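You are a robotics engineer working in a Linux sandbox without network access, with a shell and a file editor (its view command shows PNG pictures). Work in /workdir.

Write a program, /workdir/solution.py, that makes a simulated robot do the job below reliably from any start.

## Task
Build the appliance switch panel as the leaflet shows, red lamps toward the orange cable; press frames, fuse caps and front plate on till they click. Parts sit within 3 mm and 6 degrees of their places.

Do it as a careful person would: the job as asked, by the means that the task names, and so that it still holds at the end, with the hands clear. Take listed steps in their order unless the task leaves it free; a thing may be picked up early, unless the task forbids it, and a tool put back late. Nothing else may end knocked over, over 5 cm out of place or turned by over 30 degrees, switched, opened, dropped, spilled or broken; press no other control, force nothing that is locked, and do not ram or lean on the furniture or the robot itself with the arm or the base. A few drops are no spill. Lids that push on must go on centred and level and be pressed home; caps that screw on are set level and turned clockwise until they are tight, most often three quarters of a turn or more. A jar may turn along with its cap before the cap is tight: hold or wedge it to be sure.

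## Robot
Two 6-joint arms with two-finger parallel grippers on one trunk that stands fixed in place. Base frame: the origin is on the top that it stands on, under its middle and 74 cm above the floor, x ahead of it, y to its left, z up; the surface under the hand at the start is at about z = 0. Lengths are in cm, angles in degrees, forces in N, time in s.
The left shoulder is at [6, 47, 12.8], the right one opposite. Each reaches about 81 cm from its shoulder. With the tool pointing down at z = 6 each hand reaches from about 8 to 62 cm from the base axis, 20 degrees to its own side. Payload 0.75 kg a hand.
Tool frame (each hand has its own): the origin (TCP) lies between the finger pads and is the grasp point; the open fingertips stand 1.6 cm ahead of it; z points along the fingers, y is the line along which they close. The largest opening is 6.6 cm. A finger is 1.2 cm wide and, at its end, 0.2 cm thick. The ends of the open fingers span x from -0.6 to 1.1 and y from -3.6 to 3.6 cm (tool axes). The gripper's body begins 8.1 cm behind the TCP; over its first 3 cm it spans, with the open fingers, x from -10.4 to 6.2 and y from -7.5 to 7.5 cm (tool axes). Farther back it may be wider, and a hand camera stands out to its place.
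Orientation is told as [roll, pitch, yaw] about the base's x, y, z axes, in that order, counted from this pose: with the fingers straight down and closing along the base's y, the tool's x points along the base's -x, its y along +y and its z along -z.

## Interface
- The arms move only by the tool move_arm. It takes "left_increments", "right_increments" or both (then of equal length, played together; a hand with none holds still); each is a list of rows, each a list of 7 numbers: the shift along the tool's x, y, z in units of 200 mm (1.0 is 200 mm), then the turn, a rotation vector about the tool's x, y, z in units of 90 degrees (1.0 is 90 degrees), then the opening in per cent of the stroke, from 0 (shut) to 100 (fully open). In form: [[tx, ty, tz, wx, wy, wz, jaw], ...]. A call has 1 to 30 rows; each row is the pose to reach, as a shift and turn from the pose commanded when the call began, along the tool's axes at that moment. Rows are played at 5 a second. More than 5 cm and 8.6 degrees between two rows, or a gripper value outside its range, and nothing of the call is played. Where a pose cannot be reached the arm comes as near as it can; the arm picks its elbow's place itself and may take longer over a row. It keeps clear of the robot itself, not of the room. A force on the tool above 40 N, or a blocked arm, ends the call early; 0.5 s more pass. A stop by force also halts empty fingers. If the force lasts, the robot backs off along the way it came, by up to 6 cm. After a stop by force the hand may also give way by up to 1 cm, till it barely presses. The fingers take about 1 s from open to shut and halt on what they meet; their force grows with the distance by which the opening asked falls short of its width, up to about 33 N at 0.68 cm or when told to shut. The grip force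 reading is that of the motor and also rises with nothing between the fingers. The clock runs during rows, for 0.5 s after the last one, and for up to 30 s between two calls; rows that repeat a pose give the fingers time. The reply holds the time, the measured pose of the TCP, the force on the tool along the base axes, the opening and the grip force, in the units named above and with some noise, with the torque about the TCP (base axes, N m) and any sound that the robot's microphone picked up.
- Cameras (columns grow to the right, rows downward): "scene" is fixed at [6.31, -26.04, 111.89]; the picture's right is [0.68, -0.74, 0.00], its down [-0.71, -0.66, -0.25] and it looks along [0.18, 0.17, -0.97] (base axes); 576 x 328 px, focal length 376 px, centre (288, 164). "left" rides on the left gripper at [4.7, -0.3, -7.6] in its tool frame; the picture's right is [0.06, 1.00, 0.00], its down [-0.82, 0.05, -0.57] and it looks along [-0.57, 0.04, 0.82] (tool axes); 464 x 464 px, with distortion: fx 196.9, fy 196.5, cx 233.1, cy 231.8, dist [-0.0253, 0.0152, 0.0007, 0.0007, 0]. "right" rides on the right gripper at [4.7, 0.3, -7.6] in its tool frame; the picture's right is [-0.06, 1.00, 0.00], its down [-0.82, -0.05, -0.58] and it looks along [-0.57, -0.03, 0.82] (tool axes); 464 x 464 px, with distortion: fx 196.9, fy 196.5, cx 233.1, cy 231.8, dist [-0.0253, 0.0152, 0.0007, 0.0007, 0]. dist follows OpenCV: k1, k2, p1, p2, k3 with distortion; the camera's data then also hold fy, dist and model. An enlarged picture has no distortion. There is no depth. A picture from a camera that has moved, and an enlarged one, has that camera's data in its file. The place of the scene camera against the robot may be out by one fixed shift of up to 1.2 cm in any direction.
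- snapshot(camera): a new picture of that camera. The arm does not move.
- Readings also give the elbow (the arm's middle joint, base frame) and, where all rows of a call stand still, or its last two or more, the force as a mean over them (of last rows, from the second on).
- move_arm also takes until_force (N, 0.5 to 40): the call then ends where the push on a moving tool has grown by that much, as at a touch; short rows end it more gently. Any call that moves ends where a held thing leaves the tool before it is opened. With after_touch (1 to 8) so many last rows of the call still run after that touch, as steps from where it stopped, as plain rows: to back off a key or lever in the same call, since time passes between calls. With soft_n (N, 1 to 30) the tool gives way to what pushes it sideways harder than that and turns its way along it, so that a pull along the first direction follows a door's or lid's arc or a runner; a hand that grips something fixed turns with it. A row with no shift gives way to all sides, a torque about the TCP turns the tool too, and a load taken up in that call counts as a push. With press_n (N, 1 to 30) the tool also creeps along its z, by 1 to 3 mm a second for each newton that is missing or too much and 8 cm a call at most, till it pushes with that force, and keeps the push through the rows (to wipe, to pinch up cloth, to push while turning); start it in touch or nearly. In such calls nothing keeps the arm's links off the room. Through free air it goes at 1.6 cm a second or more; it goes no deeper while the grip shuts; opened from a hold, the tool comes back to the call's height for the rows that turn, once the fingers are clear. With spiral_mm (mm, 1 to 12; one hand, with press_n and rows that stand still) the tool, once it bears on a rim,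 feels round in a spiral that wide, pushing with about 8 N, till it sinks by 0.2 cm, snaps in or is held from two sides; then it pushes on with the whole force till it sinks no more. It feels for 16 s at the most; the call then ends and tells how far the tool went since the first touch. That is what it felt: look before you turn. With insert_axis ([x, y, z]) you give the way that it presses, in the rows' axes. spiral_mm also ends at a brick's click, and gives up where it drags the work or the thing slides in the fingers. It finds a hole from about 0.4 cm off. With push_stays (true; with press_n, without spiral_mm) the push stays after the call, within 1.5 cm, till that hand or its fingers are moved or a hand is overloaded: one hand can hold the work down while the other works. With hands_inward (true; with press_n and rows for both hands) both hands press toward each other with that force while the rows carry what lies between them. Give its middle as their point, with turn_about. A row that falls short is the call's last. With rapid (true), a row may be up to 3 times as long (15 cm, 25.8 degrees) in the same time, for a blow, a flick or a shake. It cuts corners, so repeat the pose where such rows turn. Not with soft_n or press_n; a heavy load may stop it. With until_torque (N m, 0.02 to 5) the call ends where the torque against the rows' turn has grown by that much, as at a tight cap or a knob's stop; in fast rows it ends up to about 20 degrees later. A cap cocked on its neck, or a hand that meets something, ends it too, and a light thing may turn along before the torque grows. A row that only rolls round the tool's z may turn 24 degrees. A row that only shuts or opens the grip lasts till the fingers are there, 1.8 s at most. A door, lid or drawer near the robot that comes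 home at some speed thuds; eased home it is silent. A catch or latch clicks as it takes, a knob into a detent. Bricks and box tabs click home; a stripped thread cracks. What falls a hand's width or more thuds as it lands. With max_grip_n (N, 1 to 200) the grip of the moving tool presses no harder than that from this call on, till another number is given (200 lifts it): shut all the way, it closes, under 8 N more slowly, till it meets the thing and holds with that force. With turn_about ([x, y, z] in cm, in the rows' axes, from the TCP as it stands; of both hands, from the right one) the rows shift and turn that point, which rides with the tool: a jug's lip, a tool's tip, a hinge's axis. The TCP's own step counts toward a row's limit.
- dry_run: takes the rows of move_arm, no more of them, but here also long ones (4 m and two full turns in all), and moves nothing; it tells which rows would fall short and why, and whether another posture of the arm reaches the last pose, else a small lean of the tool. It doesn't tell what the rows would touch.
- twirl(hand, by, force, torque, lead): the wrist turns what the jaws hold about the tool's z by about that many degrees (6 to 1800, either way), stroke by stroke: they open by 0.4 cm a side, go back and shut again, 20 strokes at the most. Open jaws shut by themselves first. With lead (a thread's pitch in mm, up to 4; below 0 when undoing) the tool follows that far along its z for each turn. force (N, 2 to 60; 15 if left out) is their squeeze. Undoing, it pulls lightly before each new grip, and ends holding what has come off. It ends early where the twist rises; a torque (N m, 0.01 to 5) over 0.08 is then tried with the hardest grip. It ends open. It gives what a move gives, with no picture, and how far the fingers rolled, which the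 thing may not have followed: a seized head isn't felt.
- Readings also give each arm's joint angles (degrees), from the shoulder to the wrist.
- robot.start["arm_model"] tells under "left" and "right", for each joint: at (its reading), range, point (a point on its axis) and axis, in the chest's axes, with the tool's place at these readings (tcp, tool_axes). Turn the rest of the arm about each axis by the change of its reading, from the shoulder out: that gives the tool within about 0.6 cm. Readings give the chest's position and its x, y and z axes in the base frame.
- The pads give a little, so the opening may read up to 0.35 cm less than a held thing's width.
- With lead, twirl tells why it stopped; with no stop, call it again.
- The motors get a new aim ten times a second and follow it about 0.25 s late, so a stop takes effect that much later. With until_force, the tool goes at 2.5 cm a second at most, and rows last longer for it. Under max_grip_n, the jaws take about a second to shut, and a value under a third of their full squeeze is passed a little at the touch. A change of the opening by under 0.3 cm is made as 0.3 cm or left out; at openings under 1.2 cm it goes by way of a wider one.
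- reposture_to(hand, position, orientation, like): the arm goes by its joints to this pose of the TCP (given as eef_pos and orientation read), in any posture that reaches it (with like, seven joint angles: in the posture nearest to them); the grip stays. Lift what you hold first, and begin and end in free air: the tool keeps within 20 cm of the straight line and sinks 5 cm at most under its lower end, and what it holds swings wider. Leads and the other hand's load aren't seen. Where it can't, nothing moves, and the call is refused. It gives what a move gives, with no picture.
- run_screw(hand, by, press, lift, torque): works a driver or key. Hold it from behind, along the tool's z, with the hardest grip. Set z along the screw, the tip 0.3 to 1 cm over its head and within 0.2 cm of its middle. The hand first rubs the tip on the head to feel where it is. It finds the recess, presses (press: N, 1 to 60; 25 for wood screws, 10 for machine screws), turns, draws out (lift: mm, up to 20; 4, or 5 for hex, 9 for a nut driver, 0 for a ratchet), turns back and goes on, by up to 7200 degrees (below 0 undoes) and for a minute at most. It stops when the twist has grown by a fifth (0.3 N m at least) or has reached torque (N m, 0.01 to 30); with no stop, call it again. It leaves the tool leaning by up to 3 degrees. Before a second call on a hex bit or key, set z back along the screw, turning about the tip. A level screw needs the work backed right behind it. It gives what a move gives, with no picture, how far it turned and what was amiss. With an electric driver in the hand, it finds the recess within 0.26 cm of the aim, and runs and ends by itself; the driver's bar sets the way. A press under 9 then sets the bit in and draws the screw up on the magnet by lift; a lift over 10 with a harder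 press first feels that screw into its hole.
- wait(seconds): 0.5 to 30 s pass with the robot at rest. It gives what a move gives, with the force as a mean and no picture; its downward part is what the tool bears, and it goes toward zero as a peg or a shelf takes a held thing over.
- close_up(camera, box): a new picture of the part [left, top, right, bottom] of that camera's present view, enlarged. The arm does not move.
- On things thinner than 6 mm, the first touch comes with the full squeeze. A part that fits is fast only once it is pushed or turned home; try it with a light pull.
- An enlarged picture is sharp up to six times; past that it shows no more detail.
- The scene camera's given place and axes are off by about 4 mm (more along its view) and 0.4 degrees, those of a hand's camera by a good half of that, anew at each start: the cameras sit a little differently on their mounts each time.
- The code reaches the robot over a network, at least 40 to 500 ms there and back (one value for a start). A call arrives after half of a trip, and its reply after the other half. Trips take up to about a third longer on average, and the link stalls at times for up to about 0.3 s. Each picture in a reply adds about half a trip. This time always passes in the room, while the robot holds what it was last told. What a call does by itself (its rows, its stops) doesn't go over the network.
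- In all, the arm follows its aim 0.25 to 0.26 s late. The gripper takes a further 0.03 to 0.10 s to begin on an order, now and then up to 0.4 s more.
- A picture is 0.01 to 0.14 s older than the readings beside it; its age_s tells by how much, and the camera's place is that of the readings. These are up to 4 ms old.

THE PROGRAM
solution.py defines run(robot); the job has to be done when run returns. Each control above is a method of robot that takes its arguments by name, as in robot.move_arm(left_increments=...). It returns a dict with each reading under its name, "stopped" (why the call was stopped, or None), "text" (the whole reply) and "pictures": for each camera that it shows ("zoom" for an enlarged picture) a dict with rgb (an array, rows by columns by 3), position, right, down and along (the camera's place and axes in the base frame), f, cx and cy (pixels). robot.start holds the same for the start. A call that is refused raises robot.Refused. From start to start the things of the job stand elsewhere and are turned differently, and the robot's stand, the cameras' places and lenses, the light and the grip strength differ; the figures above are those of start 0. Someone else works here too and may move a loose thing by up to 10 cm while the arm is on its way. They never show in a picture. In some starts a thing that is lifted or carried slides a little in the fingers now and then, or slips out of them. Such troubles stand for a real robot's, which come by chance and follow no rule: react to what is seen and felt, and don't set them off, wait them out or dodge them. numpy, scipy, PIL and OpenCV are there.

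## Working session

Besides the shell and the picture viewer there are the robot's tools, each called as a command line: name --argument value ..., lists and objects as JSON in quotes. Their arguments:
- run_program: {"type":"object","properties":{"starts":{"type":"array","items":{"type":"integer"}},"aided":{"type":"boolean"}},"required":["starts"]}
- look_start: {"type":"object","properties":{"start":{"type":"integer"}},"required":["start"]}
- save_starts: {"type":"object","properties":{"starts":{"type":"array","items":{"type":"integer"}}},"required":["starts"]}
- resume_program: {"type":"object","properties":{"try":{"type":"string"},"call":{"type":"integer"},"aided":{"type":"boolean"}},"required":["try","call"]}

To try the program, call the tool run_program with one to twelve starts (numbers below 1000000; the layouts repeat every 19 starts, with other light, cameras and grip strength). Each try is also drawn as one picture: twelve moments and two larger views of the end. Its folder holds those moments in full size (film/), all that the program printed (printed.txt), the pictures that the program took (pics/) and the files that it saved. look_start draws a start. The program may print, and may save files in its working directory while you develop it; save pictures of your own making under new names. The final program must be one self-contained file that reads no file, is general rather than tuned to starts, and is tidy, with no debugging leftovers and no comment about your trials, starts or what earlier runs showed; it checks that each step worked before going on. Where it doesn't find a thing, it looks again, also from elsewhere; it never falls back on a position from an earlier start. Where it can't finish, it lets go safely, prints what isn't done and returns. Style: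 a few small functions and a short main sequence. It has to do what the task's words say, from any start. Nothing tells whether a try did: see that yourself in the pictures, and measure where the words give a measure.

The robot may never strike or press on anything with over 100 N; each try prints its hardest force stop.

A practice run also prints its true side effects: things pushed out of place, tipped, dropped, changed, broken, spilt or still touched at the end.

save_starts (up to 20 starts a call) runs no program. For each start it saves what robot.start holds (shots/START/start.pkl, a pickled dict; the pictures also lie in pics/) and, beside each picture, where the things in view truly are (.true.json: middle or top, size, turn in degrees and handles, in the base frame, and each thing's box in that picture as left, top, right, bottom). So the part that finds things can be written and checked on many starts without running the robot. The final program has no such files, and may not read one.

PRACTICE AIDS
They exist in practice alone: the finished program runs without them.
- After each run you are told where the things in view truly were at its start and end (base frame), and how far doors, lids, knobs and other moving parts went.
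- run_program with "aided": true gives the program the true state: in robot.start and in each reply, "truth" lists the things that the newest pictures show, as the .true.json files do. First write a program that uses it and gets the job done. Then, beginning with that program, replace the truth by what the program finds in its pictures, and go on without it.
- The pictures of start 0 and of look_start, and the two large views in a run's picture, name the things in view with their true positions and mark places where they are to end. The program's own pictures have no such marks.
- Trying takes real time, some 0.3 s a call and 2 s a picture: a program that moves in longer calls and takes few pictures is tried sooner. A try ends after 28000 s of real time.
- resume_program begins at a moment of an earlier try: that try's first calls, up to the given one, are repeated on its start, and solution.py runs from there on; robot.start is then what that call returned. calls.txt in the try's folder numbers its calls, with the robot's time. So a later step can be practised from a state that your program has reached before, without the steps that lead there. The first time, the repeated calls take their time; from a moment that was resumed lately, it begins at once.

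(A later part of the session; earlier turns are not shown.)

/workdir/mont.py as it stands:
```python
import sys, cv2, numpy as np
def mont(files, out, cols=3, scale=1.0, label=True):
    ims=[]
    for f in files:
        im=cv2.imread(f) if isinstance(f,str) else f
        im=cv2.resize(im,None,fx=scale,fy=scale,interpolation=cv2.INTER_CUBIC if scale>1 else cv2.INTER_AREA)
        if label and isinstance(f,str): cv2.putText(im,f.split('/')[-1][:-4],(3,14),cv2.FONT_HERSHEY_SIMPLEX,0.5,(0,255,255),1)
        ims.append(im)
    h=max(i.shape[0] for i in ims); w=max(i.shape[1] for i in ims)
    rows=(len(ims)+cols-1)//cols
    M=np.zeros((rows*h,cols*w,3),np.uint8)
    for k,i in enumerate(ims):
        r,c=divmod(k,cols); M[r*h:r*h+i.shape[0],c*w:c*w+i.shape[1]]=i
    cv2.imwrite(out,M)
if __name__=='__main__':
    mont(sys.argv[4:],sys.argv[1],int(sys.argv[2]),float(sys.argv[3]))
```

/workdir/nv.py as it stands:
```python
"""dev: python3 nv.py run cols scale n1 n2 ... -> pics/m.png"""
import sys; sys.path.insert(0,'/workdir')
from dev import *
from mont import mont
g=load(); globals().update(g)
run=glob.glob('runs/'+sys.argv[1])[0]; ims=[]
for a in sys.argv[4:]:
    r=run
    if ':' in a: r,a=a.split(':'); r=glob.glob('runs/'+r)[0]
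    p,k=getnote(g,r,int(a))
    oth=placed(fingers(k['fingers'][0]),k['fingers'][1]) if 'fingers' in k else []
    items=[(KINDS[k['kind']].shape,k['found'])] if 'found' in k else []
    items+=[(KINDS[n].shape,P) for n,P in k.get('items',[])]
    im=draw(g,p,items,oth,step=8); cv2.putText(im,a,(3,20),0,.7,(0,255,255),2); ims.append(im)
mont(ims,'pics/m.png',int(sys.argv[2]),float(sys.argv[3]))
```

run_program --starts '[1,14,16,17]' --aided true

```text
start 1: the program ran to its end; ended at 856 s after 539 calls; force stops 0; side effects: none; picture: runs/025_start1/film.png
truly, at the start (base frame, cm): fridge switch module middle [14.1, -5.8, 1.9], turned 131.0 degrees; fuse module middle [34.3, -14.0, 3.3], turned -86.0 degrees; cartridge fuse middle [23.0, -15.1, 2.5], turned -90.0 degrees; hood switch module middle [24.8, 28.1, 3.1], turned -105.0 degrees; fuse module middle [33.6, -25.5, 3.3], turned -49.0 degrees; washer switch module middle [22.9, 17.2, 3.1], turned -27.0 degrees; fuse module middle [44.0, -22.5, 3.3], turned 93.0 degrees; fuse module middle [33.5, -36.6, 3.3], turned -65.0 degrees; grid frame middle [45.5, 22.0, 2.3], turned -90.0 degrees; grid frame middle [36.7, 22.0, 2.3], turned -90.0 degrees; fuse cap middle [27.7, -14.0, 2.1], turned -90.0 degrees; fuse cap middle [27.7, -19.2, 2.1], turned -90.0 degrees; fuse cap middle [27.7, -24.4, 2.1], turned -90.0 degrees; fuse cap middle [27.7, -29.6, 2.1], turned -90.0 degrees; front plate middle [45.5, -32.5, 3.9], turned -90.0 degrees; switch box middle [34.5, 1.0, 4.3], turned -90.0 degrees
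truly, at the end (base frame, cm): fridge switch module middle [36.0, 5.0, 6.9], turned -90.0 degrees; fuse module middle [30.0, 5.0, 7.1], turned 91.0 degrees; cartridge fuse middle [30.0, 5.0, 8.8], turned 27.0 degrees; hood switch module middle [36.1, 2.5, 6.9], turned -89.0 degrees; fuse module middle [30.0, -0.1, 7.1], turned -89.0 degrees; washer switch module middle [36.0, 0.0, 6.9], turned -89.0 degrees; fuse module middle [30.0, 2.4, 7.1], turned 92.0 degrees; hob switch module middle [36.1, -2.5, 6.9], turned -89.0 degrees; fuse module middle [30.1, -2.6, 7.1], turned -89.0 degrees; cartridge fuse middle [30.1, -2.7, 8.8], turned 41.0 degrees; grid frame middle [30.1, 1.2, 6.9], turned -89.0 degrees; grid frame middle [36.1, 1.2, 6.9], turned 91.0 degrees; fuse cap middle [30.0, 5.0, 9.6], turned 165.0 degrees; fuse cap middle [32.4, -21.5, 2.1], turned -93.0 degrees; fuse cap middle [30.0, 2.4, 9.6], turned 43.0 degrees; fuse cap middle [30.0, -0.1, 9.6], turned 60.0 degrees
crash w,LEAFLET[k])
                       ~~~~^^^^^^^^^^^^^^
  File "/workdir/src/i_job.py", line 145, in fill
    raise Stuck("no part for it could be reached")
sol.Stuck: no part for it could be reached

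start 14: the program ran to its end; ended at 835 s after 526 calls; force stops 0; side effects: none; picture: runs/025_start14/film.png
truly, at the start (base frame, cm): fridge switch module middle [16.0, 22.9, 1.9], turned 111.0 degrees; fuse module middle [34.3, -14.0, 3.3], turned -86.0 degrees; cartridge fuse middle [23.0, -15.1, 2.5], turned -90.0 degrees; hood switch module middle [23.2, 33.0, 3.1], turned -159.0 degrees; fuse module middle [33.9, -19.6, 3.3], turned -89.0 degrees; cartridge fuse middle [23.0, -22.3, 2.5], turned -90.0 degrees; washer switch module middle [28.3, 24.5, 3.1], turned 154.0 degrees; fuse module middle [34.3, -25.2, 3.3], turned -92.0 degrees; cartridge fuse middle [23.0, -18.7, 2.5], turned -90.0 degrees; hob switch module middle [16.2, 7.8, 1.9], turned 101.0 degrees; fuse module middle [49.0, -22.1, 3.3], turned -82.0 degrees; cartridge fuse middle [23.0, -25.9, 2.5], turned -90.0 degrees; grid frame middle [45.5, 22.0, 2.3], turned -90.0 degrees; grid frame middle [36.7, 22.0, 2.3], turned -90.0 degrees; fuse cap middle [26.2, -12.2, 2.1], turned 2.0 degrees; fuse cap middle [27.7, -19.2, 2.1], turned -90.0 degrees
truly, at the end (base frame, cm): fridge switch module middle [35.9, 5.2, 6.9], turned -89.0 degrees; fuse module middle [29.9, 5.1, 7.1], turned -89.0 degrees; cartridge fuse middle [32.9, 4.0, 7.5], turned -180.0 degrees; hood switch module middle [35.9, 2.6, 6.9], turned -90.0 degrees; fuse module middle [29.9, 2.6, 7.1], turned 91.0 degrees; washer switch module middle [35.9, 0.1, 6.9], turned -89.0 degrees; fuse module middle [29.9, 0.0, 7.1], turned 90.0 degrees; cartridge fuse middle [29.9, 0.1, 8.8], turned 32.0 degrees; hob switch module middle [36.0, -2.4, 6.9], turned -89.0 degrees; fuse module middle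 [29.9, -2.5, 7.1], turned -90.0 degrees; cartridge fuse middle [29.9, -2.6, 8.8], turned 41.0 degrees; grid frame middle [29.9, 1.3, 6.9], turned -90.0 degrees; grid frame middle [35.9, 1.4, 6.9], turned 91.0 degrees; fuse cap middle [26.2, -12.2, 2.1], turned 2.0 degrees; fuse cap middle [27.7, -19.2, 2.1], turned -90.0 degrees; fuse cap middle [29.9, 5.1, 9.6], turned 42.0 degrees
crash w,LEAFLET[k])
                       ~~~~^^^^^^^^^^^^^^
  File "/workdir/src/i_job.py", line 145, in fill
    raise Stuck("no part for it could be reached")
sol.Stuck: no part for it could be reached

start 16: the program ran to its end; ended at 1051 s after 676 calls; force stops 0; side effects: none; picture: runs/025_start16/film.png
truly, at the start (base frame, cm): fridge switch module middle [15.4, -6.9, 1.2], turned 29.0 degrees; fuse module middle [45.8, -21.8, 3.3], turned 80.0 degrees; cartridge fuse middle [23.0, -15.1, 2.5], turned -90.0 degrees; hood switch module middle [16.9, 34.3, 1.9], turned 78.0 degrees; fuse module middle [39.8, -21.4, 3.3], turned 0.0 degrees; cartridge fuse middle [23.0, -22.3, 2.5], turned -90.0 degrees; washer switch module middle [15.7, 9.9, 1.2], turned -35.0 degrees; fuse module middle [34.8, -28.5, 3.3], turned -2.0 degrees; cartridge fuse middle [23.0, -18.7, 2.5], turned -90.0 degrees; hob switch module middle [17.7, 26.9, 2.4], turned -90.0 degrees; fuse module middle [31.1, -37.5, 3.3], turned -158.0 degrees; cartridge fuse middle [23.0, -25.9, 2.5], turned -90.0 degrees; grid frame middle [45.5, 22.0, 2.3], turned -90.0 degrees; grid frame middle [36.7, 22.0, 2.3], turned -90.0 degrees; fuse cap middle [27.7, -14.0, 2.1], turned -90.0 degrees; fuse cap middle [27.7, -19.2, 2.1], turned -90.0 degrees
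truly, at the end (base frame, cm): fridge switch module middle [36.1, 4.8, 6.9], turned -90.0 degrees; fuse module middle [30.1, 2.2, 7.1], turned 90.0 degrees; cartridge fuse middle [30.1, 4.8, 8.8], turned 4.0 degrees; hood switch module middle [36.1, 2.2, 6.9], turned -90.0 degrees; fuse module middle [30.1, 4.8, 7.1], turned -90.0 degrees; washer switch module middle [36.1, -0.3, 6.9], turned -90.0 degrees; fuse module middle [30.1, -0.3, 7.1], turned 90.0 degrees; cartridge fuse middle [29.2, -1.6, 7.8], turned 90.0 degrees; hob switch module middle [36.1, -2.8, 6.9], turned -90.0 degrees; fuse module middle [30.0, -2.9, 7.1], turned -90.0 degrees; grid frame middle [30.1, 1.0, 6.9], turned -90.0 degrees; grid frame middle [36.1, 1.0, 6.9], turned 90.0 degrees; fuse cap middle [30.1, 4.8, 9.6], turned 166.0 degrees; fuse cap middle [30.1, 2.2, 9.6], turned 25.0 degrees; fuse cap middle [30.1, -0.3, 9.6], turned 59.0 degrees; fuse cap middle [30.0, -2.9, 9.6], turned -34.0 degrees
crash w,LEAFLET[k])
                       ~~~~^^^^^^^^^^^^^^
  File "/workdir/src/i_job.py", line 145, in fill
    raise Stuck("no part for it could be reached")
sol.Stuck: no part for it could be reached

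start 17: the program ran to its end; ended at 940 s after 584 calls; force stops 0; side effects: none; picture: runs/025_start17/film.png
truly, at the start (base frame, cm): fridge switch module middle [16.3, 11.7, 1.9], turned -144.0 degrees; fuse module middle [34.3, -24.0, 3.3], turned -86.0 degrees; cartridge fuse middle [23.0, -25.1, 2.5], turned -90.0 degrees; hood switch module middle [26.7, 28.0, 3.1], turned -35.0 degrees; fuse module middle [35.1, -33.8, 3.3], turned 11.0 degrees; washer switch module middle [29.7, 14.0, 3.1], turned 11.0 degrees; fuse module middle [33.5, -48.7, 3.3], turned -87.0 degrees; hob switch module middle [15.9, -2.8, 1.2], turned -55.0 degrees; fuse module middle [32.6, -42.3, 3.3], turned 44.0 degrees; grid frame middle [45.5, 12.0, 2.3], turned -90.0 degrees; grid frame middle [36.7, 12.0, 2.3], turned -90.0 degrees; fuse cap middle [27.7, -24.0, 2.1], turned -90.0 degrees; fuse cap middle [27.7, -29.2, 2.1], turned -90.0 degrees; fuse cap middle [27.7, -34.4, 2.1], turned -90.0 degrees; fuse cap middle [27.7, -39.6, 2.1], turned -90.0 degrees; front plate middle [45.5, -42.5, 3.9], turned -90.0 degrees
truly, at the end (base frame, cm): fridge switch module middle [36.4, -5.7, 6.9], turned -90.0 degrees; fuse module middle [30.5, -5.6, 7.1], turned -90.0 degrees; cartridge fuse middle [30.6, -5.7, 8.8], turned 130.0 degrees; hood switch module middle [36.5, -8.2, 6.9], turned -90.0 degrees; fuse module middle [30.5, -8.2, 7.1], turned 91.0 degrees; cartridge fuse middle [33.5, -9.9, 7.5], turned 0.0 degrees; washer switch module middle [36.5, -10.7, 6.9], turned -89.0 degrees; fuse module middle [30.5, -13.3, 7.1], turned 90.0 degrees; hob switch module middle [36.5, -13.2, 6.9], turned -90.0 degrees; fuse module middle [30.5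, -10.7, 7.1], turned 90.0 degrees; grid frame middle [30.5, -9.5, 6.9], turned -90.0 degrees; grid frame middle [36.5, -9.5, 6.9], turned -90.0 degrees; fuse cap middle [30.5, -5.6, 9.6], turned 175.0 degrees; fuse cap middle [30.5, -8.2, 9.6], turned -50.0 degrees; fuse cap middle [30.5, -10.7, 9.6], turned -77.0 degrees; fuse cap middle [30.5, -13.3, 9.6], turned -14.0 degrees
crash w,LEAFLET[k])
                       ~~~~^^^^^^^^^^^^^^
  File "/workdir/src/i_job.py", line 145, in fill
    raise Stuck("no part for it could be reached")
sol.Stuck: no part for it could be reached
```

```bash
cd /workdir && awk '/saved s10/,/saved s18/' runs/025_start1/log.txt | grep -v "^recognise" | cut -c1-210 | head -120
```

```text
saved s10 at call 339 t 548.0 cpu 45
PLAN brown fuse at x -3, y 3.81 in the box [ 22.88 -15.3    3.11] right -12 0.63 1.77 True [-3.    3.81  1.1 ]
colour 0.05
shut 0.49 [ 0.09 -0.02  0.  ]
held 0.45 [-0.06  0.02  0.01 -0.2  -0.09  0.04] 0.42 [-0.2   0.02  0.2   0.01  4.63  0.01] #102
held 0.52 [ 0.2   0.05  0.01 -0.13  0.07  0.03] 0.39 [-0.15  0.07  0.68  0.46  6.59 -0.1 ] #103
panel [np.float64(0.54), np.float64(0.53)] 2051 [ 0.    0.07 -0.03  0.    0.09  0.11] #104
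over [0.04 0.05 1.79] [ 0.02  0.05 -0.08]
peck [-0.01 -0.1   0.58] [-2.7 -5.8  0.1]
down [-0.04 -0.1  -0.23] [ 5.3 10.5  2.3]
seated fuse 0.48 [-0.07  0.14 -0.   -0.43 -0.78 -0.12] #105
   truth [30.07  5.29  9.06] []
saved s11 at call 364 t 585.3 cpu 47
PLAN red fuse at x -3, y 1.27 in the box [ 22.88 -18.91   3.1 ] right -12 0.63 1.35 True [-3.    1.27  1.1 ]
colour 0.1
PLAN red fuse at x -3, y 1.27 in the box [ 22.91 -22.38   3.11] right -12 0.63 1.38 True [-3.    1.27  1.1 ]
colour 0.89
shut 0.48 [ 0.    0.12 -0.05]
held 0.43 [-0.09  0.2  -0.05  0.06 -0.08  0.03] 0.44 [-0.04  0.2  -0.14  0.08 -0.91  0.01] #109
held 0.46 [ 0.15 -0.1  -0.02 -0.1   0.11  0.02] 0.48 [-0.21 -0.08  0.67  0.39  6.97 -0.09] #110
panel [np.float64(0.48), np.float64(0.48)] 1894 [-0.02 -0.04  0.01  0.12 -0.08 -0.08] #111
over [ 0.04 -0.06  1.76] [-0.37  0.07 -0.01]
peck [-0.03  0.13  0.84] [-1.4 -4.3  0.6]
down [-0.01 -0.11 -0.21] [ 1.7  4.3 -1.4]
seated fuse 0.49 [ 0.15 -0.02  0.03 -0.7   0.86  0.19] #112
   truth [30.03  2.71  9.08] []
saved s12 at call 392 t 634.8 cpu 50
PLAN brown fuse at x -3, y -1.27 in the box [ 22.96 -18.91   3.12] right -6 0.63 1.04 True [-3.   -1.27  1.1 ]
colour 0.0
shut 0.49 [-0.12  0.12 -0.06]
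held 0.49 [-0.06  0.19 -0.04  0.12 -0.18  0.02] 0.51 [-0.05  0.19 -0.13  0.17  0.51  0.01] #115
held 0.47 [ 0.2  -0.13 -0.1   0.    0.39  0.  ] 0.44 [-0.25 -0.11  0.78  0.14  7.09 -0.01] #116
panel [np.float64(0.54), np.float64(0.54)] 1632 [ 0.01  0.03 -0.04 -0.13 -0.03  0.01] #117
over [-0.03  0.03  1.85] [ 0.25  0.04 -0.06]
peck [-0.1  -0.07  0.58] [-2.3 -4.6 -0.6]
down [-0.04  0.02 -0.08] [4.6 9.3 1.2]
seated fuse 0.51 [ 0.08 -0.04 -0.05 -0.38  0.02 -0.16] #118
   truth [30.    0.2   9.04] []
saved s13 at call 415 t 671.0 cpu 52
PLAN red fuse at x -3, y -3.81 in the box [ 22.92 -25.99   3.11] right -6 0.63 0.93 True [-3.   -3.81  1.1 ]
colour 0.97
shut 0.49 [ 0.02 -0.1  -0.03]
held 0.48 [-0.    0.01 -0.05  0.11 -0.19 -0.02] 0.48 [ 0.04  0.02 -0.14  0.14 -0.81 -0.02] #121
held 0.31 [-0.04  0.09  0.03 -0.13 -0.08  0.02] 0.52 [ 0.23  0.1  -0.01  0.15 -0.13 -0.  ] #122
panel [np.float64(0.53), np.float64(0.53)] 1317 [-0.02 -0.03  0.03 -0.05  0.12 -0.02] #123
over [-0.01 -0.07  1.62] [-0.39  0.39 -0.03]
peck [0.07 0.09 0.87] [-1.9 -4.1  0.5]
down [-0.02  0.01 -0.19] [3.6 5.8 0. ]
seated fuse 0.58 [-0.04  0.11 -0.02  0.3  -0.27 -0.2 ] #124
   truth [29.96 -2.36  9.08] []
saved s14 at call 438 t 707.1 cpu 54
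PLAN cap at x -3, y 3.81 in the box [ 27.57 -19.3    2.08] right -12 1.56 1.77 True [-3.    3.81  2.08]
scan [ 27.57 -19.3    2.  ] #126
MISHAP it is not where it was seen
PLAN cap at x -3, y 3.81 in the box [ 27.51 -14.14   2.14] right -12 1.56 1.74 True [-3.    3.81  2.08]
shut 1.48 [-0.06  0.06 -0.13]
held 0.52 [-0.15  0.22  0.22 -0.03 -0.02  0.  ] 0.53 [-0.19  0.22  0.31 -0.04  4.06  0.02] #130
held 0.4 [ 0.12 -0.15 -0.05 -0.01  0.05 -0.03] 0.43 [ 0.13 -0.14 -0.07 -0.13 -0.87  0.04] #131
panel [np.float64(0.52), np.float64(0.51)] 2078 [ 0.03  0.03 -0.02  0.02 -0.07  0.13] #132
over [-0.    0.06  1.89] [ 0.34 -0.07 -0.17]
peck [-0.02 -0.01  0.87] [-3.3 -7.5 -0.7]
down [0.05 0.09 0.11] [ 4.7 10.3  0.5]
   press 0.4 [30.15  5.26 11.23] [ 4.4 10.3  3.1] False
   press 0.8 [30.13  5.24 11.22] [4.6 9.  5.3] False
   press 1.2 [30.13  5.23 11.2 ] [3.4 7.3 7. ] False
   press 1.6 [30.14  5.22 11.21] [3.6 6.7 9.1] False
   press 2.0 [30.12  5.2  11.2 ] [ 3.   7.  10.6] False
   press 2.4 [30.12  5.19 11.19] [ 3.   5.3 12.8] False
  [470] move_arm  760.5 | heard: snap
   press 2.8 [30.09  5.17 11.07] [ 2.8  6.  13.7] True
click True
seated cap 0.7 [ 0.15 -0.09  0.23  0.13  2.45 -0.2 ] #133
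   truth [30.08  5.28  9.62] []
saved s15 at call 476 t 766.8 cpu 58
PLAN cap at x -3, y 1.27 in the box [ 27.51 -24.55   2.13] right -12 1.56 1.32 True [-3.    1.27  2.08]
shut 1.48 [0.07 0.   0.02]
held 0.47 [-0.15  0.02  0.25 -0.04 -0.09 -0.01] 0.46 [-0.21  0.02  0.36  0.04  4.52  0.  ] #136
held 0.41 [ 0.2   0.06 -0.04  0.12  0.02 -0.03] 0.43 [ 0.13  0.07  0.04  0.14  4.71 -0.06] #137
panel [np.float64(0.51), np.float64(0.5)] 1858 [-0.06 -0.    0.02 -0.03  0.08  0.17] #138
over [ 0.07 -0.01  1.73] [ 0.12 -0.24 -0.02]
peck [-0.1  -0.06  0.63] [-2.6 -7.2 -1.4]
down [-0.01  0.06  0.22] [ 2.8  3.8 -1.1]
   press 0.4 [30.01  2.69 11.38] [4.2 6.8 2.2] False
   press 0.8 [30.01  2.7  11.37] [3.9 8.1 5.2] False
   press 1.2 [30.02  2.71 11.37] [4.  6.2 7.6] False
   press 1.6 [30.02  2.7  11.36] [3.1 5.6 8.9] False
   press 2.0 [30.    2.68 11.36] [ 2.9  5.9 10.7] False
   press 2.4 [30.    2.68 11.34] [ 1.8  3.9 13.7] False
   press 2.8 [30.01  2.67 11.33] [ 1.7  1.8 15. ] False
   press 3.2 [30.    2.66 11.31] [ 0.4  2.2 17. ] False
   press 3.6 [30.01  2.65 11.3 ] [ 0.6  1.5 20.4] False
  [504] move_arm  807.2 | heard: snap
   press 4.0 [30.02  2.68 11.17] [ 0.9 -0.2 22.9] True
click True
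seated cap 0.62 [-0.07  0.29  0.04 -2.18 -1.75  0.12] #139
   truth [29.99  2.73  9.65] []
saved s16 at call 510 t 813.5 cpu 60
PLAN cap at x -3, y -1.27 in the box [ 27.57 -29.76   2.18] right -6 1.56 1.03 True [-3.   -1.27  2.08]
shut 1.48 [ 0.01 -0.04  0.01]
held 0.42 [-0.    0.01  0.    0.19 -0.02 -0.06] 0.46 [  0.31   0.03  -0.67  -0.06 -10.69   0.01] #142
held 0.31 [ 0.21  0.08  0.06 -0.07 -0.02  0.01] 0.32 [ 0.41  0.11 -0.39 -0.1  -4.99  0.04] #143
panel [np.float64(0.34), np.float64(0.47)] 1536 [-0.1  -0.23 -0.02 -0.01 -0.04  0.41] #144
over [-0.07 -0.02  1.71] [0.1  0.21 0.01]
peck [ 0.04 -0.09  0.58] [-3.6 -6.1 -0.3]
down [ 0.02 -0.03 -0.02] [4.8 9.5 1.8]
   press 0.4 [30.07  0.23 11.13] [5.7 7.4 3.8] False
   press 0.8 [30.06  0.22 11.12] [4.1 6.8 6.9] False
   press 1.2 [30.05  0.21 11.11] [5.3 6.7 8.9] False
   press 1.6 [30.06  0.21 11.1 ] [ 3.7  5.5 10.5] False
   press 2.0 [30.06  0.22 11.09] [ 3.6  4.3 12.8] False
  [533] move_arm  849.5 | heard: snap
   press 2.4 [30.06  0.15 11.02] [ 2.8  3.1 15.3] True
click True
seated cap 0.55 [-0.01  0.32  0.06 -0.6  -0.34 -0.61] #145
   truth [29.87 -0.06  9.64] []
saved s17 at call 539 t 855.8 cpu 62
Traceback (most recent call last):
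  File "solution.py", line 13, in run
    save(w,f's{k}',k); fill(w,LEAFLET[k])
                       ~~~~^^^^^^^^^^^^^^
```

```bash
cd /workdir && for s in 1 14 16 17; do echo == $s; grep -E "^(PLAN|peck|felt|MISHAP|click|missing|saved s18)" runs/025_start$s/log.txt | sed -e 's/ in the box//; s/ at x//' | cut -c1-100 | awk '/^PLAN/{printf "\n%s", $0; next}{ if ($1=="peck"||$1=="felt") {sub(/\] \[.*/,"]")}; printf " | %s", $0}' | sed 's/  */ /g' | cut -c1-230; echo; done
```

```text
== 1
 | missing []
PLAN frame 3, y 0 [36.8 21.59 2.6 ] left 6 5.7 1.1 True [3. 0. 0.] | peck [0.01 0.06 0.3 ] | click True
PLAN frame -3, y 0 [45.64 21.57 2.54] left 0 0.79 2.64 True [-3. 0. 0.] | peck [-0.01 0.04 0.36] | click True
PLAN blue switch 3, y 3.81 [13.94 -5.99 2.09] left 0 3.17 1.13 True [ 3. 3.81 -1.55] | peck [0.03 0.03 1.6 ]
PLAN green switch 3, y 1.27 [24.88 27.75 3.08] left 6 3.17 1.02 True [ 3. 1.27 -1.55] | peck [ 0.2 -0.2 1.94] | felt [ 0.06 0.04 -0.23]
PLAN black switch 3, y -1.27 [22.77 17.08 3.16] left 6 3.17 1.43 True [ 3. -1.27 -1.55] | peck [-0.04 0.09 1.41]
PLAN yellow switch 3, y -3.81 [29.41 41.53 3.13] left 6 3.17 5.81 False [13. 4. 0.]
PLAN yellow switch 3, y -3.81 [13. 4. 1.84] right 6 3.17 1.02 True [ 3. -3.81 -1.55] | peck [-0.03 -0.06 1.56]
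PLAN fuse module -3, y 3.81 [ 34.16 -14.16 3.37] right 12 3.17 1.53 True [-3. 3.81 -1.55] | peck [-0.01 0.03 2.03] | felt [ 0.01 0.12 -0.04]
PLAN fuse module -3, y 1.27 [ 43.83 -22.54 3.26] right -6 3.17 1.16 True [-3. 1.27 -1.55] | peck [-0.06 -0.02 1.4 ]
PLAN fuse module -3, y -1.27 [ 33.44 -25.65 3.43] right -6 3.17 0.91 True [-3. -1.27 -1.55] | peck [-0.03 -0.03 1.54]
PLAN fuse module -3, y -3.81 [ 33.39 -36.72 3.47] right 0 3.17 0.82 True [-3. -3.81 -1.55] | peck [-0.02 -0.01 1.38]
PLAN brown fuse -3, y 3.81 [ 22.88 -15.3 3.11] right -12 0.63 1.77 True [-3. 3.81 1.1 ] | peck [-0.01 -0.1 0.58]
PLAN red fuse -3, y 1.27 [ 22.88 -18.91 3.1 ] right -12 0.63 1.35 True [-3. 1.27 1.1 ]
PLAN red fuse -3, y 1.27 [ 22.91 -22.38 3.11] right -12 0.63 1.38 True [-3. 1.27 1.1 ] | peck [-0.03 0.13 0.84]
PLAN brown fuse -3, y -1.27 [ 22.96 -18.91 3.12] right -6 0.63 1.04 True [-3. -1.27 1.1 ] | peck [-0.1 -0.07 0.58]
PLAN red fuse -3, y -3.81 [ 22.92 -25.99 3.11] right -6 0.63 0.93 True [-3. -3.81 1.1 ] | peck [0.07 0.09 0.87]
PLAN cap -3, y 3.81 [ 27.57 -19.3 2.08] right -12 1.56 1.77 True [-3. 3.81 2.08] | MISHAP it is not where it was seen
PLAN cap -3, y 3.81 [ 27.51 -14.14 2.14] right -12 1.56 1.74 True [-3. 3.81 2.08] | peck [-0.02 -0.01 0.87] | click True
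PLAN cap -3, y 1.27 [ 27.51 -24.55 2.13] right -12 1.56 1.32 True [-3. 1.27 2.08] | peck [-0.1 -0.06 0.63] | click True
PLAN cap -3, y -1.27 [ 27.57 -29.76 2.18] right -6 1.56 1.03 True [-3. -1.27 2.08] | peck [ 0.04 -0.09 0.58] | click True

== 14
 | missing []
PLAN frame 3, y 0 [37.1 21.85 2.26] left 6 5.7 1.15 True [3. 0. 0.] | peck [ 0.02 -0.01 0.16] | click True
PLAN frame -3, y 0 [45.94 21.88 2.25] left 0 0.79 2.67 True [-3. 0. 0.] | peck [-0.01 0.02 0.26] | click True
PLAN blue switch 3, y 3.81 [16.38 22.92 1.91] left 0 3.17 0.89 True [ 3. 3.81 -1.55] | peck [ 0.1 -0.07 1.93] | felt [ 0.16 -0.24 -0.25]
PLAN green switch 3, y 1.27 [23.58 33.07 3.16] left 6 3.17 1.05 True [ 3. 1.27 -1.55] | peck [ 0.1 -0.04 1.9 ] | felt [-0.02 -0.01 -0.17]
PLAN black switch 3, y -1.27 [28.74 24.54 3.06] left 6 3.17 1.23 True [ 3. -1.27 -1.55] | peck [-0.01 0.01 1.44]
PLAN yellow switch 3, y -3.81 [16.39 7.91 2. ] left 12 3.17 1.69 True [ 3. -3.81 -1.55] | peck [ 0.03 -0.05 2.26] | felt [0.03 0.01 0.29]
PLAN fuse module -3, y 3.81 [ 34.53 -14.04 3.28] right 12 3.17 1.49 True [-3. 3.81 -1.55] | peck [0.11 0. 1.5 ]
PLAN fuse module -3, y 1.27 [ 34.27 -19.71 2.97] right 6 3.17 1.08 True [-3. 1.27 -1.55] | peck [0.09 0.04 1.95] | felt [-0.02 -0.02 -0.12]
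PLAN fuse module -3, y -1.27 [ 34.43 -25.34 2.94] right -6 3.17 0.96 True [-3. -1.27 -1.55] | peck [-0.01 0.06 1.72]
PLAN fuse module -3, y -3.81 [ 49.24 -22.18 2.8 ] right -6 3.17 0.84 True [-3. -3.81 -1.55] | peck [0.01 0.01 1.58]
PLAN brown fuse -3, y 3.81 [ 23.26 -15.16 3. ] right -12 0.63 1.8 True [-3. 3.81 1.1 ] | peck [-0.03 0.05 0.81] | felt [ 0.08 -0.38 0.32]
PLAN red fuse -3, y 1.27 [ 23.29 -18.75 3. ] right -12 0.63 1.36 True [-3. 1.27 1.1 ]
PLAN red fuse -3, y 1.27 [ 23.17 -22.5 3. ] right -12 0.63 1.38 True [-3. 1.27 1.1 ] | peck [-0. 0.07 1.05] | felt [-0.02 -0.27 0.23]
PLAN brown fuse -3, y -1.27 [ 23.26 -18.69 3.09] right -6 0.63 1.04 True [-3. -1.27 1.1 ] | peck [0.02 0.02 0.73] | felt [ 0.27 0.49 -0.83]
PLAN red fuse -3, y -3.81 [ 23.18 -26.09 3. ] right -6 0.63 0.93 True [-3. -3.81 1.1 ] | peck [-0.02 0.04 1. ]
PLAN cap -3, y 3.81 [28.49 24.26 1.77] left -54 1.56 6.95 False [28. 16. 1.2] | MISHAP it is not where it was seen
PLAN cap -3, y 3.81 [ 27.89 -24.69 2.01] right -12 1.56 1.81 True [-3. 3.81 2.08] | peck [-0.06 -0. 0.69] | click True
PLAN cap -3, y 1.27 [ 27.9 -29.88 2.04] right -12 1.56 1.34 True [-3. 1.27 2.08] | peck [0.03 0.18 1.13] | click True

== 16
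 | missing []
PLAN frame 3, y 0 [36.73 22.24 2.24] left 6 5.7 1.12 True [3. 0. 0.] | peck [-0.06 0.07 0.22] | click True
PLAN frame -3, y 0 [45.57 22.23 2.17] left 0 0.79 2.68 True [-3. 0. 0.] | peck [-0.06 0.04 0.34] | click False
PLAN blue switch 3, y 3.81 [15.51 -6.93 1.89] right 48 3.17 6.93 False [13. -8. 0.]
PLAN blue switch 3, y 3.81 [13. -8. 1.84] left -6 3.17 1.21 True [ 3. 3.81 -1.55] | peck [-0.03 -0.06 1.71]
PLAN green switch 3, y 1.27 [16.88 34.53 1.99] left 30 2.0 6.03 False [24. 20. 1.2]
PLAN green switch 3, y 1.27 [24. 20. 3.04] left 6 3.17 0.91 True [ 3. 1.27 -1.55] | peck [-0.01 0.08 1.4 ]
PLAN black switch 3, y -1.27 [15.71 10.07 0.78] left 36 3.17 6.44 False [13. 12. 0.]
PLAN black switch 3, y -1.27 [13. 12. 1.84] left 6 3.17 1.26 True [ 3. -1.27 -1.55] | peck [ 0.07 -0.04 1.8 ] | felt [ 0.15 -0.12 -0.17]
PLAN yellow switch 3, y -3.81 [17.62 26.96 1.96] left 6 3.17 5.6 False [13. 4. 0.]
PLAN yellow switch 3, y -3.81 [13. 4. 1.84] right 6 3.17 1.06 True [ 3. -3.81 -1.55] | peck [-0.06 0. 1.79]
PLAN fuse module -3, y 3.81 [ 39.84 -21.14 3.11] right 12 3.17 1.69 True [-3. 3.81 -1.55] | peck [ 0.05 -0.04 1.69]
PLAN fuse module -3, y 1.27 [ 45.88 -21.54 3.11] right -12 3.17 1.29 True [-3. 1.27 -1.55] | peck [-0.02 -0.04 1.34]
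PLAN fuse module -3, y -1.27 [ 34.86 -28.33 3.26] right -6 3.17 1.0 True [-3. -1.27 -1.55] | peck [-0.03 -0.03 1.38]
PLAN fuse module -3, y -3.81 [ 31.17 -37.36 3.38] right 0 3.17 0.83 True [-3. -3.81 -1.55] | peck [0.03 0.05 1.59]
PLAN brown fuse -3, y 3.81 [ 23.07 -14.96 3.04] right -18 0.63 1.94 True [-3. 3.81 1.1 ] | peck [-0.09 -0.05 0.65]
PLAN red fuse -3, y 1.27 [ 23.07 -18.57 3.03] right -12 0.63 1.39 True [-3. 1.27 1.1 ]
PLAN red fuse -3, y 1.27 [ 23.1 -22.13 3.04] right -12 0.63 1.41 True [-3. 1.27 1.1 ] | peck [-0.02 0.07 0.98]
PLAN brown fuse -3, y -1.27 [ 22.96 -18.39 3.14] right -6 0.63 1.08 True [-3. -1.27 1.1 ] | peck [-0. 0.09 1.09] | felt [0.05 0.48 0.17]
PLAN red fuse -3, y -3.81 [ 23.1 -25.72 3.04] right -6 0.63 0.95 True [-3. -3.81 1.1 ] | peck [ 0.02 -0.01 0.68]
PLAN cap -3, y 3.81 [ 27.72 -13.82 2.06] right -18 1.56 1.89 True [-3. 3.81 2.08] | peck [ 0.03 -0.11 0.58] | click True
PLAN cap -3, y 1.27 [ 27.77 -19.05 2.04] right -12 1.56 1.37 True [-3. 1.27 2.08] | peck [-0. 0.13 0.88] | click True
PLAN cap -3, y -1.27 [ 27.74 -24.29 2.08] right -6 1.56 1.05 True [-3. -1.27 2.08] | peck [0.08 0.01 0.92] | felt [-0.21 0.13 0.86] | peck [0.12 0.17 1.05] | felt [ 0.54 -0.86 0.55] | peck [0.06 0.01 0.93] | click True
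PLAN cap -3, y -3.81 [ 28.45 -27.88 2.08] right -6 1.56 0.9 True [-3. -3.81 2.08] | peck [ 0.06 -0.02 0.79] | felt [-0.07 0.12 0.09] | click True | saved s18 at call 676 t 1050.8 cpu 67

== 17
 | missing ['plate']
PLAN frame 3, y 0 [36.53 12.06 2.32] left 30 5.7 4.17 True [3. 0. 0.] | peck [ 0.05 -0.06 0.55] | click True
PLAN frame -3, y 0 [45.47 12.02 2.36] left 12 0.79 4.24 True [-3. 0. 0.] | peck [ 0.03 -0.01 0.43] | click False
PLAN blue switch 3, y 3.81 [16.12 11.72 2.05] right -18 3.17 2.1 True [ 3. 3.81 -1.55] | peck [0. 0.02 1.52]
PLAN green switch 3, y 1.27 [26.44 27.88 3.21] left 0 3.17 5.42 False [13. 4. 0.]
PLAN green switch 3, y 1.27 [13. 4. 1.84] right 0 3.17 0.82 True [ 3. 1.27 -1.55] | peck [-0.03 0.07 1.6 ]
PLAN black switch 3, y -1.27 [29.5 14.09 3.16] left 30 3.17 4.88 True [ 3. -1.27 -1.55] | peck [-0.01 0.02 1.45]
PLAN yellow switch 3, y -3.81 [15.68 -2.7 1.26] left 42 3.17 8.35 False [13. 4. 0.]
PLAN yellow switch 3, y -3.81 [13. 4. 1.84] right 0 3.17 0.79 True [ 3. -3.81 -1.55] | peck [-0. -0.06 1.6 ]
PLAN fuse module -3, y 3.81 [ 34.49 -24.05 3.03] right 0 3.17 0.68 True [-3. 3.81 -1.55] | peck [-0.01 0.01 1.42]
PLAN fuse module -3, y 1.27 [ 35.21 -33.68 3.49] right 0 3.17 0.65 True [-3. 1.27 -1.55] | peck [-0.05 -0.1 1.46]
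PLAN fuse module -3, y -1.27 [ 32.74 -42.2 3.36] right 0 3.17 0.65 True [-3. -1.27 -1.55] | peck [-0.04 0.02 1.53]
PLAN fuse module -3, y -3.81 [ 33.88 -48.64 3.06] right 0 3.17 0.66 True [-3. -3.81 -1.55] | peck [-0.08 -0.05 1.29]
PLAN brown fuse -3, y 3.81 [ 23.12 -24.94 3.07] right 0 0.63 0.86 True [-3. 3.81 1.1 ] | peck [-0.09 0.02 0.79]
PLAN red fuse -3, y 1.27 [ 23.13 -28.56 3.06] right 0 0.63 0.83 True [-3. 1.27 1.1 ]
PLAN red fuse -3, y 1.27 [ 23.16 -32.17 3.06] right 0 0.63 0.86 True [-3. 1.27 1.1 ] | peck [-0.11 -0.06 0.76] | felt [ 0.33 -0.92 0.29]
PLAN brown fuse -3, y -1.27 [ 23.16 -28.75 3.1 ] right 0 0.63 0.81 True [-3. -1.27 1.1 ] | peck [-0. -0.05 0.6 ]
PLAN red fuse -3, y -3.81 [ 23.19 -35.78 3.06] right 0 0.63 0.88 True [-3. -3.81 1.1 ] | peck [-0.01 -0.03 0.45]
PLAN cap -3, y 3.81 [ 27.71 -23.93 2.14] right 0 1.56 0.78 True [-3. 3.81 2.08] | peck [-0.03 -0.05 0.67] | felt [0.06 0.16 0.2 ] | click True
PLAN cap -3, y 1.27 [ 27.75 -29.12 2.11] right 0 1.56 0.76 True [-3. 1.27 2.08] | peck [-0.04 -0.03 0.75] | click True
PLAN cap -3, y -1.27 [ 27.8 -34.32 2.11] right 0 1.56 0.75 True [-3. -1.27 2.08] | peck [-0.04 -0.02 0.76] | felt [-0.04 -0.46 -0.01] | click True
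PLAN cap -3, y -3.81 [ 27.83 -39.54 2.14] right 0 1.56 0.75 True [-3. -3.81 2.08] | peck [-0.08 -0.01 0.55] | click True | saved s18 at call 584 t 939.7 cpu 63
```

```bash
cd /workdir && for s in 16 17; do awk '/saved s1 /,/saved s2 /' runs/025_start$s/log.txt | grep -v "^recognise" | cut -c1-170; done; grep -A12 "MISHAP" runs/025_start1/log.txt | head -3; grep -B3 -A25 "27.57 -19.3 " runs/025_start1/log.txt | grep -E "recognise|scan" | cut -c1-100 | head; grep -E "recognise plate|recognise cap" runs/025_start17/log.txt runs/025_start14/log.txt| cut -c1-120 | head -20
```

```text
saved s1 at call 114 t 152.2 cpu 21
PLAN frame at x -3, y 0 in the box [45.57 22.23  2.17] left 0 0.79 2.68 True [-3.  0.  0.]
shut 0.68 [-0.04  0.02 -0.02]
held 0.79 [-0.02 -0.02 -0.02  0.06 -0.11 -0.16] 0.79 [-0.02 -0.02 -0.02  0.06 -0.12 -0.16] #52
held 0.7 [ 0.01  0.01  0.01  0.08 -0.06  0.03] 0.69 [ 0.01  0.01  0.01  0.07 -0.07  0.04] #53
panel [np.float64(0.7), np.float64(0.78)] 187 [-0.19  0.37  0.01  0.02  0.02 -0.51] #54
over [0.   0.01 1.38] [-0.56  0.4   0.06]
peck [-0.06  0.04  0.34] [-2.1  4.5  0. ]
down [ 0.01 -0.02  0.12] [ 3.8 -7.2  1.7]
   press 0.4 [27.97  2.62  8.1 ] [ 2.8 -7.   4.8] False
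   press 0.8 [27.97  2.61  8.1 ] [ 2.6 -4.4  7.3] False
   press 1.2 [27.97  2.6   8.09] [ 2.7 -4.3 11.1] False
   press 1.6 [27.96  2.57  7.97] [ 2.9 -3.  11.9] False
   press 2.0 [27.96  2.57  7.96] [ 1.4 -1.4 14.8] False
   press 2.4 [27.96  2.57  7.94] [ 0.3  0.7 17.4] False
   press 2.8 [27.95  2.57  7.92] [-0.2  1.8 20.4] False
   press 3.2 [27.93  2.57  7.91] [-0.7  2.6 26.4] False
   press 3.6 [27.96  2.54  7.86] [-2.1  3.8 30.1] False
   press 4.0 [27.95  2.48  7.6 ] [-1.4  3.5 26.9] False
   press 4.4 [27.98  2.42  7.33] [-0.8  2.7 27.3] False
click False
seated frame 0.19 [-0.08 -0.1  -0.08  0.85 -0.68 -0.62] #55
   truth [30.39  1.57  6.91] []
saved s2 at call 155 t 204.8 cpu 23
saved s1 at call 113 t 163.3 cpu 23
PLAN frame at x -3, y 0 in the box [45.47 12.02  2.36] left 12 0.79 4.24 True [-3.  0.  0.]
shut 0.69 [ 0.03 -0.    0.12]
held 0.78 [-0.05  0.03 -0.03 -0.23 -0.15  0.09] 0.78 [-0.05  0.03 -0.03 -0.22 -0.18  0.09] #47
held 0.73 [-0.    0.02 -0.   -0.01 -0.02  0.03] 0.73 [-0.    0.02 -0.   -0.01 -0.03  0.04] #48
panel [np.float64(0.72), np.float64(0.72)] 260 [ 0.09 -0.04 -0.01  0.06  0.02 -0.66] #49
over [0.01 0.09 1.08] [0.04 0.12 0.11]
peck [ 0.03 -0.01  0.43] [ 0.4 -0.6  2.2]
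down [ 0.02 -0.02  0.12] [ 1.6 -6.4  0.5]
   press 0.4 [28.22 -7.22  8.28] [ 3.6 -9.4  5.2] False
   press 0.8 [28.22 -7.23  8.28] [ 2.9 -7.3  6.5] False
   press 1.2 [28.22 -7.21  8.28] [ 2.1 -6.4 10.1] False
   press 1.6 [28.21 -7.2   8.28] [ 3.5 -6.6 10.6] False
   press 2.0 [28.22 -7.19  8.12] [ 2.3 -4.1 12.2] False
   press 2.4 [28.21 -7.18  8.1 ] [ 1.2 -2.6 14.3] False
   press 2.8 [28.21 -7.18  8.09] [ 1.7 -2.6 16.4] False
   press 3.2 [28.2  -7.18  8.08] [ 0.8  2.1 19.9] False
   press 3.6 [28.21 -7.18  8.08] [-0.9  2.1 22. ] False
   press 4.0 [28.21 -7.18  8.07] [-0.3  2.3 24.6] False
   press 4.4 [28.21 -7.19  8.1 ] [-0.8  4.  27.1] False
click False
seated frame 0.26 [ 0.06  0.1   0.23  0.48 -2.95  0.93] #50
   truth [30.61 -9.02  6.98] []
saved s2 at call 152 t 213.1 cpu 24
MISHAP it is not where it was seen
PLAN cap at x -3, y 3.81 in the box [ 27.51 -14.14   2.14] right -12 1.56 1.74 True [-3.    3.81  2.08]
recognise cap [ 27.62 -14.36   2.33] 0 0 0.69 0.56 #128
recognise cap [ 52.13 -40.72   0.82] 90 0 0.62 0.06 #25
recognise cap [ 43.39 -27.69   2.04] 90 -90 0.69 0.66 #26
scan [ 19 -39   2] #27
recognise cap [ 27.57 -19.3    2.08] 0 4 0.68 0.86 #28
recognise racked fuse [ 22.92 -25.99   3.11] 0 13 0.80 0.61 #29
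recognise racked fuse [ 22.91 -22.38   3.11] 0 3 0.79 0.61 #30
scan [ 19 -13   2] #31
recognise blue switch [13.94 -5.99  2.09] 2 -139 0.79 0.66 #32
recognise fuse module [ 34.16 -14.16   3.37] 1 4 0.86 0.74 #33
recognise racked fuse [ 22.88 -18.91   3.1 ] 0 30 0.80 0.71 #34
runs/025_start17/log.txt:recognise cap [18.49 -1.46  0.92] 89 89 0.46 0.27 #10
runs/025_start17/log.txt:recognise cap [26.58 36.13  0.79] 90 86 0.46 0.08 #11
runs/025_start17/log.txt:recognise cap [18.53 11.67  0.81] 90 -180 0.50 0.24 #12
runs/025_start17/log.txt:recognise cap [16.45 13.24  0.82] 90 33 0.26 0.34 #13
runs/025_start17/log.txt:recognise cap [47.76 35.9   0.7 ] 90 90 0.47 0.01 #19
runs/025_start17/log.txt:recognise plate [ 45.66 -42.31   4.03] 0 0 0.58 0.93 #21
runs/025_start17/log.txt:recognise cap [ 27.8  -34.32   2.11] 0 18 0.74 0.80 #25
runs/025_start17/log.txt:recognise cap [ 27.83 -39.54   2.14] 0 -7 0.78 0.84 #26
runs/025_start17/log.txt:recognise cap [ 27.75 -29.12   2.11] 0 0 0.76 0.77 #27
runs/025_start17/log.txt:recognise cap [ 41.9  -41.65   2.08] 87 91 0.55 0.64 #28
runs/025_start17/log.txt:recognise cap [ 27.71 -23.93   2.14] 1 1 0.81 0.80 #29
runs/025_start17/log.txt:recognise cap [ 27.84 -23.98   2.11] 0 -6 0.77 0.61 #132
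runs/025_start17/log.txt:recognise cap [ 27.84 -23.95   2.09] 1 0 0.78 0.57 #133
runs/025_start17/log.txt:recognise cap [ 27.85 -29.25   2.19] 0 12 0.72 0.62 #138
runs/025_start17/log.txt:recognise cap [ 27.86 -29.22   2.15] 0 -6 0.76 0.50 #139
runs/025_start17/log.txt:recognise cap [ 27.89 -34.51   2.31] 1 3 0.78 0.67 #144
runs/025_start17/log.txt:recognise cap [ 27.91 -34.54   2.28] 1 3 0.76 0.59 #145
runs/025_start17/log.txt:recognise cap [ 27.88 -39.54   2.29] 1 11 0.76 0.69 #150
runs/025_start17/log.txt:recognise cap [ 27.88 -39.55   2.25] 1 2 0.62 0.57 #151
runs/025_start14/log.txt:recognise cap [28.49 24.26  1.77] 85 67 0.81 0.66 #3
```

```bash
cd /workdir && for s in 14 16 17; do echo == $s; awk '/saved s10/,/saved s14/' runs/025_start$s/log.txt | grep -E "^(held|peck|down|felt|seated|  \[)" | sed 's/  */ /g' | cut -c1-190; done
```

```text
== 14
held 0.41 [-0.05 0.05 0. 0.18 -0.28 -0.05] 0.54 [-0.37 0.05 0.65 0.1 6.41 -0.02] #93
held 0.55 [ 0.09 0.05 0.1 0.45 0.03 -0.17] 0.52 [ 0.06 0.04 0.16 0.21 0.39 -0.07] #94
peck [-0.03 0.05 0.81] [-0.7 -2.6 2.3]
down [0.02 0.16 0.79] [2.3 5.8 5.9]
 [365] move_arm spiral 582.8 | the right tool went since the first touch: [0.03, -0.6, -0.49] / stopped in row 5 (right hand): it sank and bears again, or is held from two sides; the command
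felt [ 0.08 -0.38 0.32] [-0.1 -0.5 1.3]
seated fuse 0.17 [ 0.11 -0.1 0.13 0.55 0.5 -0.08] #96
held 0.44 [-0.1 0.03 0.14 0.16 -0.29 -0.02] 0.52 [-0.45 0.02 0.85 0.08 6.06 -0.02] #100
held 0.43 [ 0.14 0.02 0.05 -0.09 -0.05 0.02] 0.53 [-0.19 0.04 0.69 0.36 6.29 -0.08] #101
peck [-0. 0.07 1.05] [-2.1 -1.2 0.2]
down [0.02 0.12 0.73] [3.5 6. 6.2]
 [392] move_arm spiral 631.9 | the right tool went since the first touch: [-0.05, -0.44, -0.5] / stopped in row 5 (right hand): it sank and bears again, or is held from two sides; the comman
felt [-0.02 -0.27 0.23] [-1.7 -1.9 -1.1]
seated fuse 0.28 [ 0.19 -0.07 0.13 0.42 0.61 0.02] #103
held 0.46 [ 0.02 0.07 0.02 -0.18 -0.18 0. ] 0.45 [ 0.08 0.07 -0.11 -0.23 -1.06 0.02] #106
held 0.43 [ 0.13 -0.04 -0.01 -0.1 -0.05 0.01] 0.57 [-0.26 -0.04 0.79 0.01 6.29 -0.01] #107
peck [0.02 0.02 0.73] [ 0.7 -0.1 2.4]
down [0.09 0.16 0.69] [2.5 4.1 7.2]
 [416] move_arm spiral 671.8 | the right tool went since the first touch: [0.14, 0.23, -1.55] / stopped in row 5 (right hand): it sank and bears again, or is held from two sides; the command
felt [ 0.27 0.49 -0.83] [1.1 1.4 3.3]
seated fuse 0.51 [-0.01 0.03 -0.11 0.05 -0.74 -0.09] #109
held 0.5 [ 0.01 0.08 0.05 0.01 -0.38 0.01] 0.51 [ 0.1 0.08 -0.13 -0.04 -1.57 -0.01] #112
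held 0.53 [ 0.16 0. -0.01 0.12 -0.19 -0.04] 0.37 [-0.18 0.02 0.67 0.26 4.93 -0.03] #113
peck [-0.02 0.04 1. ] [-0.9 -3.2 0.6]
down [-0.05 -0.11 -0.19] [4.4 8.7 2.5]
seated fuse 0.6 [-0.08 0.18 -0.07 -0.26 -0.7 -0.46] #115
== 16
held 0.34 [-0.06 -0.05 0.03 -0.21 0.01 0.07] 0.48 [-0.23 -0.04 0.33 0.1 4.5 -0.01] #122
held 0.5 [-0.06 0. -0.06 -0.22 -0.14 0.1 ] 0.48 [-0.19 0.01 0.23 0.07 1.14 -0.01] #123
peck [-0.09 -0.05 0.65] [-1.1 -2.2 -0.1]
down [-0.04 -0.02 -0.18] [3.1 9.4 1.4]
seated fuse 0.6 [-0.08 0.08 0.03 0.2 -0.06 -0.28] #125
held 0.38 [-0.03 -0.22 0. 0.11 -0.19 0. ] 0.4 [ 0.02 -0.22 -0.08 0.04 -0.96 0.04] #129
held 0.42 [-0.03 0.17 0.09 0.01 -0.08 -0.01] 0.46 [-0.28 0.16 0.55 -0.13 5.42 0.02] #130
peck [-0.02 0.07 0.98] [-1.2 -3.3 0.5]
down [-0.04 -0.01 -0.18] [4.2 7.8 0.4]
seated fuse 0.51 [ 0.18 -0.1 0.04 -0.03 0.63 -0.32] #132
held 0.35 [ 0.01 -0.25 0.02 0.01 -0.22 0. ] 0.4 [ 0.17 -0.24 -0.31 0.25 -2.99 0.01] #135
held 0.34 [-0.03 0.2 0.05 -0.18 -0.37 0.02] 0.44 [-0.35 0.18 0.67 -0.38 5.13 0.07] #136
peck [-0. 0.09 1.09] [-2.1 -4.2 0.2]
down [0.09 0.28 0.7 ] [ 1.7 2.9 15.7]
 [496] move_arm spiral 766.5 | the right tool went since the first touch: [-0.06, 0.24, -0.52]
felt [0.05 0.48 0.17] [4.4 2.5 9.9]
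seated fuse 0.42 [-0.13 -0.09 0.02 0.8 -0.59 -0.49] #138
held 0.39 [ 0.03 -0.22 0.05 -0.16 -0.32 0.01] 0.43 [ 0.21 -0.21 -0.29 0.07 -2.64 0. ] #141
held 0.38 [ 0.03 0.2 -0.1 0.1 0.09 -0.01] 0.44 [-0.19 0.2 0.36 0.04 4.31 -0.01] #142
peck [ 0.02 -0.01 0.68] [-1.6 -3.9 0.6]
down [ 0.06 0.09 -0.11] [ 3.8 7.8 -0.1]
seated fuse 0.56 [-0.01 -0.07 -0.01 -0.03 -0.1 0.19] #144
== 17
held 0.35 [-0.05 -0.07 0.03 -0.1 -0.55 -0. ] 0.35 [-0.32 -0.08 0.54 -0.22 2.65 -0. ] #109
held 0.1 [-0.15 0.1 0.02 -0.1 -0.13 -0.01] 0.13 [-0.09 0.07 -0.13 0.06 -3.21 -0. ] #110
peck [-0.09 0.02 0.79] [1.6 1.5 2.1]
down [ 0.03 0.02 -0.1 ] [4.6 8.6 0.9]
seated fuse 0.57 [-0.18 -0.03 -0.04 0.58 -0.7 0.25] #112
held 0.35 [-0.01 -0.05 0.04 0.13 -0.53 -0. ] 0.39 [-0.35 -0.09 0.69 -0.38 2.47 -0.01] #116
held 0.13 [-0.08 0.12 0.01 -0.05 -0.12 0. ] 0.35 [-0.34 0.17 0.73 0.11 -2.78 -0. ] #117
peck [-0.11 -0.06 0.76] [-3. -6. 1.8]
down [-0.01 0.11 0.75] [1.9 2.2 8.9]
 [416] move_arm spiral 666.9 | the right tool went since the first touch: [0.29, -1.07, -0.44]
felt [ 0.33 -0.92 0.29] [-2.8 -6.5 6.1]
seated fuse 0.32 [-0.09 -0.2 -0.09 0.89 -0.04 0.26] #119
held 0.51 [-0.01 -0.06 -0.11 -0.08 -0.02 -0.01] 0.48 [ 0.04 -0.05 -0.2 0.13 -0.56 -0.02] #122
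held 0.49 [ 0.11 0.21 -0.05 0.02 -0. 0.01] 0.48 [ 0.16 0.21 -0.14 -0.05 -0.39 0.03] #123
peck [-0. -0.05 0.6 ] [-0.4 -0.6 1.8]
down [ 0.03 -0. 0.05] [4.2 6.2 2. ]
seated fuse 0.59 [ 0.03 -0.03 -0.01 0.2 -0.17 0.03] #125
held 0.33 [-0.03 -0.06 0. -0.03 -0.34 -0. ] 0.41 [-0. -0.05 0.02 0.07 -1.8 -0.01] #128
held 0.47 [-0.07 0.16 -0.03 -0.06 -0.02 0. ] 0.39 [-0.38 0.15 0.57 -0.1 3.3 0.01] #129
peck [-0.01 -0.03 0.45] [-1. -1.6 1.1]
down [0.05 0.06 0.01] [4.6 6.5 0.2]
seated fuse 0.56 [-0.09 -0.01 0. -0.05 -0.3 0.03] #131
```

```bash
cd /workdir && python3 nv.py 025_start14 4 0.85 93 94 100 101 025_start16:135 025_start16:136 025_start17:116 025_start17:117 025_start1:130 025_start1:131 025_start1:105 025_start16:55
```

```text
(no output)
```

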